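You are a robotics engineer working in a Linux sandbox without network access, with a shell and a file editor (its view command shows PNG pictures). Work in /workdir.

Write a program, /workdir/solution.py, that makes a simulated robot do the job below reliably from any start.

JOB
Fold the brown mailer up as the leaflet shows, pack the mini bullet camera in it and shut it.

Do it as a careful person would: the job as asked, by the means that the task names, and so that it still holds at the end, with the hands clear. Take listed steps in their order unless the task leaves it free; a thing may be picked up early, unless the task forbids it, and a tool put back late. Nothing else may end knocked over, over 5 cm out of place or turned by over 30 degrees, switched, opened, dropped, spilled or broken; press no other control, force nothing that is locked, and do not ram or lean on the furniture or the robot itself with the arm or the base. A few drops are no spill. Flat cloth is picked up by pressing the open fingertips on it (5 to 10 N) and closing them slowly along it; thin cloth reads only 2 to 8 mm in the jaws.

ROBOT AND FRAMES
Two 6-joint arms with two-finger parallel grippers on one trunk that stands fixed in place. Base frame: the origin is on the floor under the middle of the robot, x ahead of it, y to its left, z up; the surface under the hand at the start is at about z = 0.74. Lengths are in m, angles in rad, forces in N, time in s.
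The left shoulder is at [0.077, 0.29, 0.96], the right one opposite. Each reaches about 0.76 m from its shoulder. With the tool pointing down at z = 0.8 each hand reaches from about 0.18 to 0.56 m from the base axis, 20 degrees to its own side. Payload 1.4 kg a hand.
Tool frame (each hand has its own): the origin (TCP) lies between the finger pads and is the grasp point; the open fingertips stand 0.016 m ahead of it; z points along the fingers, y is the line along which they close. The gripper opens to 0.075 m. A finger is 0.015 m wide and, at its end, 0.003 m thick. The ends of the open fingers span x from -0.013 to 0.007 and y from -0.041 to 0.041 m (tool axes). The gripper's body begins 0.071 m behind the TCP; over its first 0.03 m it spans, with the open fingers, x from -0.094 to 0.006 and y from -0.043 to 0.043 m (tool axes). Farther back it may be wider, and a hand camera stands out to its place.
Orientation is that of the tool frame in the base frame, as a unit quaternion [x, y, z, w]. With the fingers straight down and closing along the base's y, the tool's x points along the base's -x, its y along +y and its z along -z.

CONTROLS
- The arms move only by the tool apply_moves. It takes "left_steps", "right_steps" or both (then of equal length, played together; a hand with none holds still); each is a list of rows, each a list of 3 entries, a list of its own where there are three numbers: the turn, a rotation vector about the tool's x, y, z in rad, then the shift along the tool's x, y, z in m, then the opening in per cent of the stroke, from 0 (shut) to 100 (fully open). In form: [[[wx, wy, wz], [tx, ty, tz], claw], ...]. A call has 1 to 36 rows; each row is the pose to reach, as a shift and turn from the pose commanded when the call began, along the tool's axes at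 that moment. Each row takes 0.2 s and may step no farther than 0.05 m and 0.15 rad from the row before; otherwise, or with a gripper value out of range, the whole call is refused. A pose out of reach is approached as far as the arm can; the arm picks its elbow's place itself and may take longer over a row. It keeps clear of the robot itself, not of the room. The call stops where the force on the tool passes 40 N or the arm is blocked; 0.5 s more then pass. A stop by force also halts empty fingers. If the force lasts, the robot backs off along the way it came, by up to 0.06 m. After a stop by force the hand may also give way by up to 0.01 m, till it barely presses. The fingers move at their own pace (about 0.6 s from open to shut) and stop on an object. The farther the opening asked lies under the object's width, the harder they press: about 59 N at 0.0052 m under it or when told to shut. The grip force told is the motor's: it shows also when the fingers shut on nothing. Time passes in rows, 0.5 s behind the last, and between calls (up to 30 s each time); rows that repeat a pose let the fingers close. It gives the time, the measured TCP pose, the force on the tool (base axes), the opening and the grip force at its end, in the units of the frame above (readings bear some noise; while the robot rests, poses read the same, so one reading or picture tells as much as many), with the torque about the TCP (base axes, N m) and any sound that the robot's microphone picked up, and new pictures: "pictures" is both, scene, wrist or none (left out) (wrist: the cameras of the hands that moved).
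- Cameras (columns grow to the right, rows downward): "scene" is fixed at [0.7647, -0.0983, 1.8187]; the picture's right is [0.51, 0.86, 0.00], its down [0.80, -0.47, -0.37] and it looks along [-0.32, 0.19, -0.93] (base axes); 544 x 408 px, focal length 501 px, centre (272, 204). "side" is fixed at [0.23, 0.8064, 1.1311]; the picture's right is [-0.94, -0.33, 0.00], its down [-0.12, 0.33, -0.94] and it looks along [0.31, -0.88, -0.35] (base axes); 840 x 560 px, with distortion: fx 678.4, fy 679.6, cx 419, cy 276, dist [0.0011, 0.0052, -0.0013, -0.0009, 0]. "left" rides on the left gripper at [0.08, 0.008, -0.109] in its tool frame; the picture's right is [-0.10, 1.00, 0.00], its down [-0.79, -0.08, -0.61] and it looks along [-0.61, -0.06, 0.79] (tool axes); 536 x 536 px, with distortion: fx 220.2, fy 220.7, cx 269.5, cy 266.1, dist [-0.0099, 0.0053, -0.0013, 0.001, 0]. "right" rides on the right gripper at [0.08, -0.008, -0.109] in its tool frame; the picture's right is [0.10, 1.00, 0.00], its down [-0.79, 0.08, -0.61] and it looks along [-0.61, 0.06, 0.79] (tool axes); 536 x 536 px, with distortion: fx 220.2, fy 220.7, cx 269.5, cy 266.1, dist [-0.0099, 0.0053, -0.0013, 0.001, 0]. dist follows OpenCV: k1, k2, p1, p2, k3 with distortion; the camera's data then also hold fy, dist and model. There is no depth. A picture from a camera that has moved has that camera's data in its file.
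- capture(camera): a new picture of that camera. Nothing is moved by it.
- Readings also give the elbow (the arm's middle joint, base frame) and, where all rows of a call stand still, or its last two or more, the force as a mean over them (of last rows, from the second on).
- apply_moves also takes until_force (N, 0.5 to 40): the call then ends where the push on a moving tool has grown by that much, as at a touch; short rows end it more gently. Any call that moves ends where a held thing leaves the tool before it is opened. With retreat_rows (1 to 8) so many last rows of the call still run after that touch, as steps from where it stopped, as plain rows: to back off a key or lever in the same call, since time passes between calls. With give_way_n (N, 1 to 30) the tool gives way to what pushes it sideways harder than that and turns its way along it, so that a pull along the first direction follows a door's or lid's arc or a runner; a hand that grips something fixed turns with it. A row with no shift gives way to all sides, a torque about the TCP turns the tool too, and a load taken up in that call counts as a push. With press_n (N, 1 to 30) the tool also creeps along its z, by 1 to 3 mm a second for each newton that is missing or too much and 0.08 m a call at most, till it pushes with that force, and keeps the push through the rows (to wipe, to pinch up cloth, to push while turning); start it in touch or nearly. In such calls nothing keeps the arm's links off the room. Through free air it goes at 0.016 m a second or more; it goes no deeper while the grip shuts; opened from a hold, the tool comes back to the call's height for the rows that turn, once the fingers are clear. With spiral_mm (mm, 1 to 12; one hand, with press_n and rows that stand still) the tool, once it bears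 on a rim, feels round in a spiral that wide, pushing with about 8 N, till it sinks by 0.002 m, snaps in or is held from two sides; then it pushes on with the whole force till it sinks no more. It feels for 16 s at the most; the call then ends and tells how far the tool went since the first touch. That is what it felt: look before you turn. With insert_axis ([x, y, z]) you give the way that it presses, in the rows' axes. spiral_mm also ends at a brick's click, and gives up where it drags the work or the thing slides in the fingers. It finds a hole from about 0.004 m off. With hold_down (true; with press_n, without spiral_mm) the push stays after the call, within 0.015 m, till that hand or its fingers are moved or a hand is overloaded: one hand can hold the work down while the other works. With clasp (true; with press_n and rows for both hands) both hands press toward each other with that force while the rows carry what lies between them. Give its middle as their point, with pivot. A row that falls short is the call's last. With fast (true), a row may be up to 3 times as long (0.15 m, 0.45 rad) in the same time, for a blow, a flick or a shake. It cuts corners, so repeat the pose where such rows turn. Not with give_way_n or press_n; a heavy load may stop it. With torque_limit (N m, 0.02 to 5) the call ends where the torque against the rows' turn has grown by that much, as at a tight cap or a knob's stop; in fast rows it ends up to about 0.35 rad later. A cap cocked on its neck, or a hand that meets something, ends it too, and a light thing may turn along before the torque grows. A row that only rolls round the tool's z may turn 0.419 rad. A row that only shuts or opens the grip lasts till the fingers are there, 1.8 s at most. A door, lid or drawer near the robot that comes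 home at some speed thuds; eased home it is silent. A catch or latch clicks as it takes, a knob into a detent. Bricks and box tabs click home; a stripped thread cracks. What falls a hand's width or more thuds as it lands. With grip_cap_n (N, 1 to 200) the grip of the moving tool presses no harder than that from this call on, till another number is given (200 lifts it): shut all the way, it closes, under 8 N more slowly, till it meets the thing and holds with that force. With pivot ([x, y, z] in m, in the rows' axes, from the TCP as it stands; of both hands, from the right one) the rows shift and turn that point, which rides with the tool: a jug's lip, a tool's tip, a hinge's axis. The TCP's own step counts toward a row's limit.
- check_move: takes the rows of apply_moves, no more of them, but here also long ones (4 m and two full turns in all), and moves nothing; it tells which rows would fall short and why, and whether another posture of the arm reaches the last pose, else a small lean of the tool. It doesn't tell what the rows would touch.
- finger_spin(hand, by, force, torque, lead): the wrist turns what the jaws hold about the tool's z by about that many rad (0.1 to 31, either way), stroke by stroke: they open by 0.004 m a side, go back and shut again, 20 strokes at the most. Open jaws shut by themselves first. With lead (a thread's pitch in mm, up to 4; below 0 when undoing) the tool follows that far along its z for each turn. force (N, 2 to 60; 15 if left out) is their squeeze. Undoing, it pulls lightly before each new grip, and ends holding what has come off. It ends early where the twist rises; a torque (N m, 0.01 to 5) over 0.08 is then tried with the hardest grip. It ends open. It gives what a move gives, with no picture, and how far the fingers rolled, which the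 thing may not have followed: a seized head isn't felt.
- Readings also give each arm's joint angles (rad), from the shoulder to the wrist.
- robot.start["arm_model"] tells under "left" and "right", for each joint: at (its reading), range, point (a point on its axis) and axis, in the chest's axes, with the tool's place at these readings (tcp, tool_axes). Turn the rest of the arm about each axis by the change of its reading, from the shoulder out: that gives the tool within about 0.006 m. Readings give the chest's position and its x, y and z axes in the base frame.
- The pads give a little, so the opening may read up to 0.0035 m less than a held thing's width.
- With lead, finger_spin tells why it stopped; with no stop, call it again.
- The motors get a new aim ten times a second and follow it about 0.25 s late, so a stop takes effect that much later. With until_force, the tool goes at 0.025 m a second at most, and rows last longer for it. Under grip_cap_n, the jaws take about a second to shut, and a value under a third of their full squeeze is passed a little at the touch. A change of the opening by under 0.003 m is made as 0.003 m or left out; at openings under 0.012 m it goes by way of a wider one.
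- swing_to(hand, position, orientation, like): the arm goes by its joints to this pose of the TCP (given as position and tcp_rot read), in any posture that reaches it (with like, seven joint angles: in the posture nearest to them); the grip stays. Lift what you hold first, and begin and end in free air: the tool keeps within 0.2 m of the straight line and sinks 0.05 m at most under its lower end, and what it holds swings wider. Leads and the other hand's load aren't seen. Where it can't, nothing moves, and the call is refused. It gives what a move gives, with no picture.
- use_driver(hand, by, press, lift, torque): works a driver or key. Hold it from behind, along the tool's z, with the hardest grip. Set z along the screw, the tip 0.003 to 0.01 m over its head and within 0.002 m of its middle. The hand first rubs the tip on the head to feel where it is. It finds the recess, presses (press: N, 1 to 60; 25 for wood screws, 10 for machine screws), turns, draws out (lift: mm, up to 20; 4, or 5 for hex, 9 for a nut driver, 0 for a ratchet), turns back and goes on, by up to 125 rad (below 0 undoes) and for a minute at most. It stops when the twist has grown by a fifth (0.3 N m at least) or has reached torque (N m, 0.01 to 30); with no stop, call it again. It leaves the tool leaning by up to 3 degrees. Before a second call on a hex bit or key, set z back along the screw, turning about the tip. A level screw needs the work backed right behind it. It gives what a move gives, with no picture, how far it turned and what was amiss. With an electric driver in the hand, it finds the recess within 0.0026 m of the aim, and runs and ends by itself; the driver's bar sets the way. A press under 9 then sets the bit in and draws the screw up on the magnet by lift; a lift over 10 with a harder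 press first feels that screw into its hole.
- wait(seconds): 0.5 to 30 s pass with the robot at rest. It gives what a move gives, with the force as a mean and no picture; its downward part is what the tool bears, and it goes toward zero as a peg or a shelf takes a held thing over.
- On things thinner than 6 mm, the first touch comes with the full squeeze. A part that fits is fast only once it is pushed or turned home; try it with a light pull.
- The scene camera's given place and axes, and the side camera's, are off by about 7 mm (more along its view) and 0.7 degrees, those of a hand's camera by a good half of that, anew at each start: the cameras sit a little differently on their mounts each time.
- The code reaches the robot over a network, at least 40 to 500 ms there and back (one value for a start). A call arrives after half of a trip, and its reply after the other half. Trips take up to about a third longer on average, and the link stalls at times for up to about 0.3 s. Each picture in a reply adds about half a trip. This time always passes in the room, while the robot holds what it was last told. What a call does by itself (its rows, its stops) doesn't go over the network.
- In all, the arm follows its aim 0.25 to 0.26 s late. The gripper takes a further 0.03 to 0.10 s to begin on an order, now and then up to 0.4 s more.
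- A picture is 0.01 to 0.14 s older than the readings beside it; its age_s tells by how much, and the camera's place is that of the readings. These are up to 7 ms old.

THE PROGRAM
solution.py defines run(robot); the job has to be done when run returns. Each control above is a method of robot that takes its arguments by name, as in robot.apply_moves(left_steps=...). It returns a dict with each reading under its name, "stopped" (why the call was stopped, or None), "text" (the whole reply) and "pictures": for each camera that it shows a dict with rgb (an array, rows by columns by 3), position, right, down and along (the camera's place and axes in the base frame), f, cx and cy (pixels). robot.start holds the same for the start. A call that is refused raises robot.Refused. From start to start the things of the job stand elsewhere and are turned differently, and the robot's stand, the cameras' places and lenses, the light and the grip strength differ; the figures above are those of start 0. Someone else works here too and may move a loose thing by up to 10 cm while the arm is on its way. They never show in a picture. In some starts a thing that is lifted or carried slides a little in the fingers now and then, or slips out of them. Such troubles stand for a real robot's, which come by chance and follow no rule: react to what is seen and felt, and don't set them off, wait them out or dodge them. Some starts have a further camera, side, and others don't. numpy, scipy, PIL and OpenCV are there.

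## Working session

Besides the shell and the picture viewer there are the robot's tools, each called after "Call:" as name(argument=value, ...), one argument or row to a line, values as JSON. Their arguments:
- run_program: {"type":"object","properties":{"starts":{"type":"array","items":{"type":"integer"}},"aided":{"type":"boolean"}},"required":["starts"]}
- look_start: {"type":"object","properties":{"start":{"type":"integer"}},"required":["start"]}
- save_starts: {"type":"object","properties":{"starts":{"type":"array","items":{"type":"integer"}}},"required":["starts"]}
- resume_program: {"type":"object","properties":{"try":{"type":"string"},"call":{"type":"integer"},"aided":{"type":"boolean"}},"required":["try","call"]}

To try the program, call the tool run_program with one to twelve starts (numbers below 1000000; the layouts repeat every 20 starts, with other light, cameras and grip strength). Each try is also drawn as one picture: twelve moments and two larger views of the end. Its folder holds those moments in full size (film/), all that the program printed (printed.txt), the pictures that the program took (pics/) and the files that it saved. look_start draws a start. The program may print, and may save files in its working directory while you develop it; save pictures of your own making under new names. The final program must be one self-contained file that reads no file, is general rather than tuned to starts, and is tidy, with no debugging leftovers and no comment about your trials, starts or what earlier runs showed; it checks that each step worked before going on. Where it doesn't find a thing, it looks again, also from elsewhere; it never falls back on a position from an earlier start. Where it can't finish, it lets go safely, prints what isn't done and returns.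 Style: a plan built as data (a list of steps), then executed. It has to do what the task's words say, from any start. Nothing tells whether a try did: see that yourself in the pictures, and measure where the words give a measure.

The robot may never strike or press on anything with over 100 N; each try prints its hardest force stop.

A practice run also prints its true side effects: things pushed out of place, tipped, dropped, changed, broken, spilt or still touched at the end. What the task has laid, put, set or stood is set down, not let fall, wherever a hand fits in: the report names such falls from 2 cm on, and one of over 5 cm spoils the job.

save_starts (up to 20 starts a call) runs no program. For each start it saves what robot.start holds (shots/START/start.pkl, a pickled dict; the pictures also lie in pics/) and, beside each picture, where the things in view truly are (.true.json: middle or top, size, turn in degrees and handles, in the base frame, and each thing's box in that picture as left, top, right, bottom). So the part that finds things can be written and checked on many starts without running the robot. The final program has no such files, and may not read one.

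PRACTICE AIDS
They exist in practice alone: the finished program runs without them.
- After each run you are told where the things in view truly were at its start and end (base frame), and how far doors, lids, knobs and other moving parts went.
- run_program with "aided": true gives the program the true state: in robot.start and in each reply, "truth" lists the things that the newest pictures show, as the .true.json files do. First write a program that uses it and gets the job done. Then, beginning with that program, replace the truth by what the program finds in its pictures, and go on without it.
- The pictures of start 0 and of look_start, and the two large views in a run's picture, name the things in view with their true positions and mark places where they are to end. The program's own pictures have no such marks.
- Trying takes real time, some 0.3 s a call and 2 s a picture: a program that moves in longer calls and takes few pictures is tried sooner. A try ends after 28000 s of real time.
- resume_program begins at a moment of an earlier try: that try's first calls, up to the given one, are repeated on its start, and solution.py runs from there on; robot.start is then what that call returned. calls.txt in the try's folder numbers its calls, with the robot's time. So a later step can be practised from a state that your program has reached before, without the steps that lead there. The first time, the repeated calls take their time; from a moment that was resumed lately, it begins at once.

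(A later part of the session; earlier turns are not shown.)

```bash
cd /workdir && wc -l src/*.py dev/*.py
```

```text
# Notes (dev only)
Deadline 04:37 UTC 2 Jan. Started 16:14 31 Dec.
   470 src/a_core.py
   372 src/b_sight.py
   322 src/d_steps.py
   397 src/e_job.py
    18 dev/a3.py
    50 dev/a4.py
    19 dev/a5.py
   465 dev/a_core_v1.py
     9 dev/build.py
     9 dev/crop.py
   444 dev/d_steps_v1.py
   106 dev/devjob.py
    42 dev/dry.py
    14 dev/e1.py
    16 dev/e10.py
    23 dev/e11.py
    16 dev/e12.py
    19 dev/e13.py
    17 dev/e14.py
    11 dev/e15.py
    13 dev/e2.py
    14 dev/e3.py
    18 dev/e4.py
    16 dev/e5.py
    15 dev/e6.py
    19 dev/e7.py
    22 dev/e8.py
    13 dev/e9.py
    16 dev/g1.py
    13 dev/g2.py
    10 dev/g3.py
    20 dev/geo.py
    24 dev/h.py
    15 dev/kin0.py
    15 dev/lg.py
     7 dev/lg2.py
   125 dev/lib.py
   137 dev/lib1.py
    18 dev/mc.py
    14 dev/mont.py
     6 dev/off.py
    19 dev/p.py
   133 dev/sim.py
     9 dev/st.py
     9 dev/sum.py
     8 dev/t1.py
    65 dev/truthjob.py
    12 dev/vis.py
     8 dev/x1.py
    18 dev/x10.py
    12 dev/x11.py
    10 dev/x12.py
     5 dev/x13.py
    25 dev/x14.py
    30 dev/x15.py
    10 dev/x16.py
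    53 dev/x17.py
     2 dev/x18.py
     4 dev/x19.py
     7 dev/x2.py
    12 dev/x3.py
    13 dev/x4.py
    10 dev/x5.py
    17 dev/x6.py
     5 dev/x7.py
    12 dev/x8.py
     5 dev/x9.py
  3902 total
```

```bash
cd /workdir && cat src/a_core.py
```

```text
"""Fold a roll-end mailer from its flat blank, pack the bullet camera and shut the lid.

Lengths are in mm, forces in N and angles in degrees unless a name says otherwise; joint angles are in rad.
The mailer's frame lies under the middle of its floor: u toward the lid, v to the left, z up.
"""
import re
from dataclasses import dataclass, field, replace
from functools import partial
from itertools import product

import cv2
import numpy as np
from scipy.spatial.transform import Rotation

# ---------------------------------------------------------------- geometry

TABLE_Z = 740.0
SIDES = {'left': 1, 'right': -1}
OTHER = {'left': 'right', 'right': 'left'}


class Trouble(Exception):
    """A step did not go as planned."""


def sin(degrees):
    return np.sin(np.radians(degrees))


def cos(degrees):
    return np.cos(np.radians(degrees))


def atan(y, x):
    return np.degrees(np.arctan2(y, x))


def rigid(position=(0, 0, 0), axes=np.eye(3)):
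    frame = np.eye(4)
    frame[:3, :3], frame[:3, 3] = axes, position
    return frame


def shift(x=0.0, y=0.0, z=0.0):
    return rigid((x, y, z))


def turn(x=0.0, y=0.0, z=0.0):
    """The frame turned by this rotation vector."""
    return rigid(axes=cv2.Rodrigues(np.radians([x, y, z], dtype=float))[0])


def inverse(frame):
    return rigid(-frame[:3, :3].T @ frame[:3, 3], frame[:3, :3].T)


def place(frame, points):
    return np.asarray(points, float) @ frame[:3, :3].T + frame[:3, 3]


def rotvec(frame):
    return Rotation.from_matrix(frame[:3, :3]).as_rotvec(degrees=True)


def heading(frame):
    return atan(frame[1, 0], frame[0, 0])


def gap(a, b):
    """Distance and angle between two frames."""
    step = inverse(a) @ b
    return np.linalg.norm(step[:3, 3]), np.linalg.norm(rotvec(step))


def between(a, b, part):
    step = inverse(a) @ b
    return a @ shift(*part * step[:3, 3]) @ turn(*part * rotvec(step))


# ---------------------------------------------------------------- the mailer

CARD = 2.8
CREASE_STRENGTH = 0.9       # the moment that folds a crease, in N mm for each mm of its length
ELASTIC = 17.0              # a crease bent no farther than this springs back fully
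KEPT = 0.63                 # the part of any further bend that stays


@dataclass
class Panel:
    parent: str
    crease: np.ndarray      # on the flat blank: x toward the panel, y along the crease, z out of the inner face
    outline: np.ndarray     # (u, v) on the flat blank

    def __post_init__(self):
        own = place(inverse(self.crease), np.c_[self.outline, np.zeros(len(self.outline))])
        self.length = own[:, 0].max()
        self.bounds = own[:, :2].min(axis=0), own[:, :2].max(axis=0)
        self.strength = CREASE_STRENGTH * np.ptp(own[own[:, 0] < 1, 1])


def cut_pattern():
    def panel(parent, u, v, direction, outline):
        return Panel(parent, shift(u, v, CARD / 2) @ turn(z=direction), np.array(outline, float))

    def mirrored(half):
        return half + [(u, -v) for u, v in half[::-1]]

    panels = {
        'floor': panel(None, 0, 0, 0, mirrored([(-54, 93.3), (54, 93.3)])),
        'front wall': panel('floor', -54, 0, 180, mirrored([(-112, 90), (-54, 90)])),
        'back wall': panel('floor', 54, 0, 0, mirrored([(54, 90), (112, 90)])),
        'lid': panel('back wall', 112, 0, 0, mirrored([(112, 82), (216.6, 82)])),
        'tuck flap': panel('lid', 216.6, 0, 0, mirrored([(216.6, 77.8), (249, 77.5), (261, 72.5), (267.7, 59)])),
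    }
    ear = [(57, 90), (110, 90), (108.5, 114), (95, 138.4), (61, 138.4), (57, 135)]
    for side, s in SIDES.items():
        for name, parent, u, v, outline in [
            ('front ear', 'front wall', -83.5, 90, [(-u, v) for u, v in ear]),
            ('back ear', 'back wall', 83.5, 90, ear),
            ('outer wall', 'floor', 0, 93.3, [(-55, 93.3), (55, 93.3), (55, 151.3), (-55, 151.3)]),
            ('wall top', f'{side} outer wall', 0, 151.3, [(-51, 151.3), (51, 151.3), (51, 158), (-51, 158)]),
            ('inner wall', f'{side} wall top', 0, 158, [(-51, 158), (51, 158), (48.5, 213), (-48.5, 213)]),
            ('lid wing', 'lid', 162, 82, [(114.5, 82), (118, 95), (125.5, 105.5), (139, 118), (159, 130.6), (193, 130.6), (210, 82)]),
        ]:
            panels[f'{side} {name}'] = panel(parent, u, s * v, s * 90, [(a, s * b) for a, b in outline])
    return panels


PANELS = cut_pattern()


@dataclass
class Mailer:
    frame: np.ndarray
    angles: dict = field(default_factory=lambda: dict.fromkeys(PANELS, 0.0))

    def carried(self, name):
        """Takes points of the flat blank to where this panel has carried them, in the base frame."""
        panel = PANELS[name]
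        if panel.parent is None:
            return self.frame
        return self.crease(name) @ turn(y=-self.angles[name]) @ inverse(panel.crease)

    def crease(self, name):
        return self.carried(PANELS[name].parent) @ PANELS[name].crease

    def face(self, name):
        """The crease's frame, turned with its panel."""
        return self.crease(name) @ turn(y=-self.angles[name])

    def folded(self, angles):
        return Mailer(self.frame, {**self.angles, **angles})

    def toward(self, station, part):
        """The mailer so far on its way to a station (x, y, heading) on the table."""
        first = np.r_[self.frame[:2, 3], heading(self.frame)]
        x, y, yaw = first + part * (station - first)
        return Mailer(shift(x, y, TABLE_Z) @ turn(z=yaw), self.angles)

    def spring(self, name, angle):
        """The moment that bends a crease from where it rests to this angle."""
        rest = self.angles[name]
        farthest = max(angle, rest / KEPT + ELASTIC)
        return PANELS[name].strength * (angle - max(rest, KEPT * (angle - ELASTIC))) / (farthest - KEPT * (farthest - ELASTIC))

    def blocks(self):
        return [(self.face(name), (*panel.bounds[0], -CARD / 2), (*panel.bounds[1], CARD / 2)) if panel.parent else
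                (self.frame, (*panel.bounds[0], 0), (*panel.bounds[1], CARD)) for name, panel in PANELS.items()]

    def corners(self):
        return np.vstack([place(self.carried(name), np.c_[panel.outline, np.full(len(panel.outline), CARD / 2)])
                          for name, panel in PANELS.items()])


# ---------------------------------------------------------------- the arms

DOWN = rigid(axes=np.diag([-1.0, 1.0, -1.0]))
TIP = np.array([-2.0, 0.0, 16.0])
WRIST = np.array([-44.0, 0.0, -166.3])
HAND = np.array([*product((-80, -44, -8), (-30, 0, 30), (-85,), (16,)), *product((-58, -30), (-44, 44), (-95,), (12,)),
                 (-44, 0, -130, 35), (-44, 0, -166, 36), (30, 0, -120, 9), (55, 0, -120, 9), (88, 0, -118, 23)], float)
FINGERS = np.array([(-2, 0, 10, 7), (-5, 0, -8, 10), (-10, 0, -28, 14), (-20, 0, -52, 18)], float)
FURNITURE = [(np.eye(4), (-2000, -2000, 0), (2000, 2000, TABLE_Z)), (np.eye(4), (-200, -480, 0), (165, 480, 895))]
STROKE = 75.0
ZERO = np.array([0, 0, 1, 1, 1, 0]) * np.pi / 2
LOWER = np.array([-2.583, -1.535, 0.4, -1.535, 0.035, -2.059])
UPPER = np.array([3.019, 2.059, 3.054, 1.535, 3.106, 2.059])
STIFFNESS = np.array([80, 80, 80, 10, 10, 10]) * 1000.0     # N mm / rad
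SAG = 3.0                           # how far the readings sink under a firm press
DEAD_BAND = np.array([4, 13, 9, 9, 9, 5.5]) / 1000
DETOURS = sorted(product((0, -50, -100, 50), (0, 60, 130), (0, 30, 70, 120)), key=np.linalg.norm)      # ahead, outward, up


def chain(side, joints):
    """The tool's frame, and a point and the direction of each joint's axis."""
    s = SIDES[side]
    points = [(60, 919), (80, 960), (80, 1224), (325, 1284), (325, 1210), (325, 1210)]
    axes = [(0, 0, -s), (0, 1, 0), (0, 1, 0), (0, 1, 0), (s, 0, 0), (0, 0, s)]
    frame, lines = np.eye(4), []
    for (x, z), axis, angle in zip(points, np.array(axes), np.degrees(joints - ZERO)):
        lines.append((place(frame, (x, 300 * s, z)), frame[:3, :3] @ axis))
        frame = frame @ shift(x, 300 * s, z) @ turn(*axis * angle) @ shift(-x, -300 * s, -z)
    return frame @ shift(281, 300 * s, 1043.7) @ DOWN, *np.swapaxes(lines, 0, 1)


def forward(side, joints):
    """The tool's frame and its Jacobian."""
    tool, points, axes = chain(side, joints)
    return tool, np.vstack([np.cross(axes, tool[:3, 3] - points).T, axes.T])


def backward(side, tool):
    """The joint angles for a tool frame; the elbow's is out of its range where the arm is too short."""
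    s = SIDES[side]
    x, y, z = place(tool, WRIST) - (60, 300 * s, 960)
    azimuth = np.arctan2(y, x)
    m = turn(z=-np.degrees(azimuth)) @ tool @ DOWN
    pitch, lean, roll = np.arctan2(m[0, 2], m[2, 2]), -np.arcsin(m[1, 2]), np.arctan2(m[1, 0], m[1, 1])
    out, up = np.hypot(x, y) - 20 + 74 * np.sin(pitch), z + 74 * np.cos(pitch)
    upper, fore, crank = 264, np.hypot(245, 60), np.arctan2(245, 60)
    bend = np.arccos(np.clip((out ** 2 + up ** 2 - upper ** 2 - fore ** 2) / (2 * upper * fore), -1, 1))
    shoulder = np.arctan2(out, up) - np.arctan2(fore * np.sin(bend), upper + fore * np.cos(bend))
    return ZERO + (-s * azimuth, shoulder, bend - crank, pitch - shoulder - bend + crank, s * lean, s * roll)


def margin(joints):
    return min((joints - LOWER).min(), (UPPER - joints).min())


@dataclass
class Aim:
    """Where a hand truly is to be, how far open, and what it presses with there (base axes)."""
    tool: np.ndarray
    width: float = 0.0
    force: np.ndarray = field(default_factory=lambda: np.zeros(3))
    moment: np.ndarray = field(default_factory=lambda: np.zeros(3))     # about the TCP, N mm

    def toward(self, other, part):
        mixed = [a + part * (b - a) for a, b in
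                 [(self.width, other.width), (self.force, other.force), (self.moment, other.moment)]]
        return Aim(between(self.tool, other.tool, part), *mixed)

    def moved(self, x=0.0, y=0.0, z=0.0):
        return Aim(shift(x, y, z) @ self.tool, self.width)

    def drawn_back(self, distance):
        return Aim(self.tool @ shift(z=-distance), self.width)

    def opened(self, width):
        return replace(self, width=width)

    def pushing(self, force):
        return Aim(self.tool, self.width, force, np.cross(self.tool[:3, :3] @ TIP, force))


def aim(frame, point, attitude, width=0.0, finger=0, force=(0, 0, 0), moment=(0, 0, 0)):
    """Puts the middle of the fingertips, or the tip of the finger on that side of the tool's y, on a point.

    All is given in `frame`; `attitude` turns the hand from pointing down that frame's z.
    """
    tip = TIP + (0, finger * width / 2, 0)
    tool = frame @ shift(*point) @ attitude @ DOWN @ shift(*-tip)
    force = frame[:3, :3] @ force
    return Aim(tool, width, force, frame[:3, :3] @ moment + np.cross(tool[:3, :3] @ tip, force))


def motor_joints(side, goal, offsets=0.0):
    """The joint angles that reach an aim, and how far beyond them the soft joints must be told to go."""
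    joints = backward(side, goal.tool)
    return joints - offsets, forward(side, joints)[1].T @ np.r_[goal.force, goal.moment] / STIFFNESS


def reach_margin(side, path):
    return min(margin(sum(motor_joints(side, goal))) for goal in path)


def balls(side, goal, fingers=False):
    """The arm as balls (x, y, z, radius)."""
    _, points, axes = chain(side, backward(side, goal.tool))
    own = np.vstack([HAND] + [FINGERS + (0, s * goal.width / 2, 0, 0) for s in (-1, 1) if fingers])
    links = [*np.linspace(points[2], points[3], 6), points[4] + SIDES[side] * 45 * axes[4], points[4] + SIDES[side] * 72 * axes[4]]
    return np.vstack([np.c_[place(goal.tool, own[:, :3]), own[:, 3]], np.c_[links, np.full(len(links), 35)]])


@dataclass
class Obstacles:
    blocks: list            # (frame, low corner, high corner)
    arm: np.ndarray = field(default_factory=lambda: np.zeros((0, 4)))
    load: float = 0.0       # the radius of what the moving hand holds

    def room(self, side, path, fingers=False):
        """How far the arm keeps from them on a path."""
        own = np.vstack([balls(side, goal, fingers) for goal in path] + [(*goal.tool[:3, 3], self.load) for goal in path if self.load])
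        rooms = [np.linalg.norm(own[:, :3] - ball[:3], axis=1) - ball[3] - 10 for ball in self.arm]
        for frame, low, high in self.blocks:
            points = place(inverse(frame), own[:, :3])
            rooms.append(np.linalg.norm(points - np.clip(points, low, high), axis=1))
        return (np.min(rooms, axis=0) - own[:, 3]).min()

    def ease(self, side, path, fingers=False):
        """Above 1 where a path is well within reach and clear, below 0 where it cannot be gone."""
        return min(reach_margin(side, path) / 0.15, self.room(side, path, fingers) / 15)


def easiest(side, make, around=Obstacles(FURNITURE), **choices):
    """Of all choices for the ways that `make` lays out, the first that is easy to go, else the easiest."""
    best = (-0.5, None)
    for values in product(*choices.values()):
        choice = dict(zip(choices, values))
        score = around.ease(side, sum(make(**choice).values(), []))
        if score > best[0]:
            best = (score, choice)
        if score >= 1:
            break
    if best[1] is None:
        raise Trouble(f'the {side} arm cannot get there')
    return best[1]


def read_tool(reading, side):
    return rigid(np.multiply(reading[f'{side}_position'], 1000), Rotation.from_quat(reading[f'{side}_tcp_rot']).as_matrix())


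class Arm:
    """Turns aims into commands: it allows for the joints' offsets, softness and friction."""

    def __init__(self, side, reading):
        self.side = side
        self.offsets = np.zeros(6)      # true minus read joint angles
        self.rest_at(reading)

    def rest_at(self, reading):
        self.commanded = read_tool(reading, self.side)
        self.joints = backward(self.side, self.commanded)
        self.drag = np.zeros(6)         # the way each joint last moved
        self.aim = Aim(forward(self.side, self.joints + self.offsets)[0], reading[f'{self.side}_width'] * 1000)

    def command_for(self, goal):
        joints, give = motor_joints(self.side, goal, self.offsets)
        self.drag = np.clip(self.drag + (joints - self.joints) / 0.002, -1, 1)
        self.joints, self.aim = joints, goal
        return forward(self.side, np.clip(joints + give + DEAD_BAND * self.drag, LOWER + 0.004, UPPER - 0.004))[0]

    def row(self, command, width):
        step = inverse(self.commanded) @ command
        return [np.radians(rotvec(step)).tolist(), (step[:3, 3] / 1000).tolist(), float(np.clip(100 * width / STROKE, 0, 100))]


class Arms:
    def __init__(self, robot):
        self.robot = robot
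        self.reading = robot.start
        self.clicks = 0
        self.arm = {side: Arm(side, robot.start) for side in SIDES}

    def width(self, side):
        return self.reading[f'{side}_width'] * 1000

    def tool(self, side):
        """Where the tool truly is, as far as the readings tell."""
        return forward(side, backward(side, read_tool(self.reading, side)) + self.arm[side].offsets)[0]

    def correct(self, side, offsets):
        """Takes over new joint offsets; the hand stays where it is."""
        arm = self.arm[side]
        arm.offsets, arm.aim = offsets, replace(arm.aim, tool=chain(side, arm.joints + offsets)[0])

    def move(self, side, path, pace=20.0, rest=1, grip=None):
        """Takes a hand through a list of aims, at about `pace` mm a row."""
        arm = self.arm[side]
        goals, last = [], arm.aim
        for goal in path:
            distance, angle = gap(last.tool, goal.tool)
            count = int(np.ceil(max(distance / pace, angle / (2 + pace / 5), np.linalg.norm(goal.force - last.force) / 4,
                                    abs(goal.width - last.width) / (2 * pace), 1)))
            goals += [last.toward(goal, (i + 1) / count) for i in range(count)]
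            last = goal
        if reach_margin(side, goals) < -0.12:
            raise Trouble(f'the {side} arm cannot reach')
        goals += [last] * rest
        rows, command = [], arm.commanded
        for number, goal in enumerate(goals):
            start, command = command, arm.command_for(goal)
            distance, angle = gap(start, command)
            count = int(np.ceil(max(distance / 47, angle / 8.3, 1)))
            rows += [(between(start, command, (i + 1) / count), goal.width, number) for i in range(count)]
        for first in range(0, len(rows), 36):
            part = rows[first:first + 36]
            options = {f'{side}_steps': [arm.row(command, width) for command, width, _ in part]}
            if grip:
                options['grip_cap_n'] = grip
            self.reading = self.robot.apply_moves(**options)
            arm.commanded = part[-1][0]
            self.clicks += self.reading['text'].count('click')
            stop = self.reading['stopped']
            if stop:
                self.take_up(side)
            if stop and 'left the tool' in stop:
                row = min(map(int, re.findall(r'row (\d+)', stop) + [len(part)]))
                return self.move(side, goals[part[row - 1][2]:], pace=40, rest=0)
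            if stop or 'out of reach' in self.reading['text']:
                arm.rest_at(self.reading)
                raise Trouble(f'the {side} arm was stopped: {stop or [l for l in self.reading["text"].splitlines() if "reach" in l]}')

    def take_up(self, side):
        """A stop leaves both hands where they are; the other one takes up its push again."""
        held = self.arm[OTHER[side]].aim
        for arm in self.arm.values():
            arm.rest_at(self.reading)
        if np.any(held.force):
            self.move(OTHER[side], [held])

    def settle(self, side, most=10.0, rounds=3, tolerance=2.0):
        """Pushes on, with up to `most` N, till the hand has truly reached its aim."""
        arm = self.arm[side]
        for _ in range(rounds):
            goal = arm.aim
            if np.linalg.norm(place(goal.tool, TIP) - place(self.tool(side), TIP)) < tolerance:
                return
            joints = backward(side, goal.tool)
            missing = joints - backward(side, self.tool(side))
            loaded = missing * arm.drag > 0
            arm.drag = np.where(np.abs(missing) > 0.002, np.sign(missing), arm.drag)
            load = np.r_[goal.force, goal.moment] + np.linalg.solve(forward(side, joints)[1].T, STIFFNESS * missing * loaded)
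            load *= most / max(most, np.linalg.norm(load[:3]))
            self.move(side, [replace(goal, force=load[:3], moment=load[3:])])

    def follow(self, side, path, most):
        """Goes from aim to aim and settles at each; the push found at one is kept for the next."""
        force, moment = np.zeros((2, 3))
        for goal in path:
            self.move(side, [replace(goal, force=goal.force + force, moment=goal.moment + moment)], pace=10)
            self.settle(side, most, 2)
            force, moment = self.arm[side].aim.force - goal.force, self.arm[side].aim.moment - goal.moment

    def press(self, side, goal):
        """Sets the fingertips down at an aim, and only then builds up its force. Tells how much higher they met something."""
        free = Aim(goal.tool, goal.width)
        self.move(side, [free.moved(z=9)], pace=15, rest=0)
        self.settle(side, 3, 1)
        self.move(side, [free.moved(z=-6)], pace=5)
        higher = np.clip((self.tool(side) - goal.tool)[2, 3] - SAG, -10, 6)
        self.move(side, [replace(goal, tool=shift(z=higher) @ goal.tool)])
        return higher

    def travel(self, side, goal, around):
        """Goes to an aim through free air, by the joints, with the least detour that keeps clear."""
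        here = self.arm[side].aim
        first, last = (backward(side, end.tool) for end in (here, goal))
        count = int(np.ceil(max(gap(here.tool, goal.tool)[0] / 30, np.abs(last - first).max() / 0.12, 4)))
        parts = np.arange(1, count) / count
        direct = [Aim(forward(side, first + part * (last - first))[0], here.toward(goal, part).width) for part in parts]
        enough, best = min(1, around.ease(side, [here, goal], fingers=True)) - 0.05, (-np.inf, None)
        for x, y, z in DETOURS:
            path = [step.moved(*sin(180 * part) ** 0.7 * np.array([x, SIDES[side] * y, z])) for step, part in zip(direct, parts)]
            best = max(best, (around.ease(side, path, fingers=True), path), key=lambda pair: pair[0])
            if best[0] >= enough:
                break
        if best[0] < min(enough, 0):
            raise Trouble(f'the {side} arm finds no free way')
        self.move(side, best[1] + [goal], pace=45)
        self.anchor(side)

    def anchor(self, side):
        """Rows are relative to the last command; where the readings show that it was lost, it is given anew."""
        arm = self.arm[side]
        joints = backward(side, arm.commanded)
        if np.any(np.abs(backward(side, read_tool(self.reading, side)) - joints) > 2 * DEAD_BAND):
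            self.reading = self.robot.swing_to(hand=side, position=(arm.commanded[:3, 3] / 1000).tolist(), like=np.insert(joints, 2, 0).tolist(),
                                               orientation=Rotation.from_matrix(arm.commanded[:3, :3]).as_quat().tolist())
```

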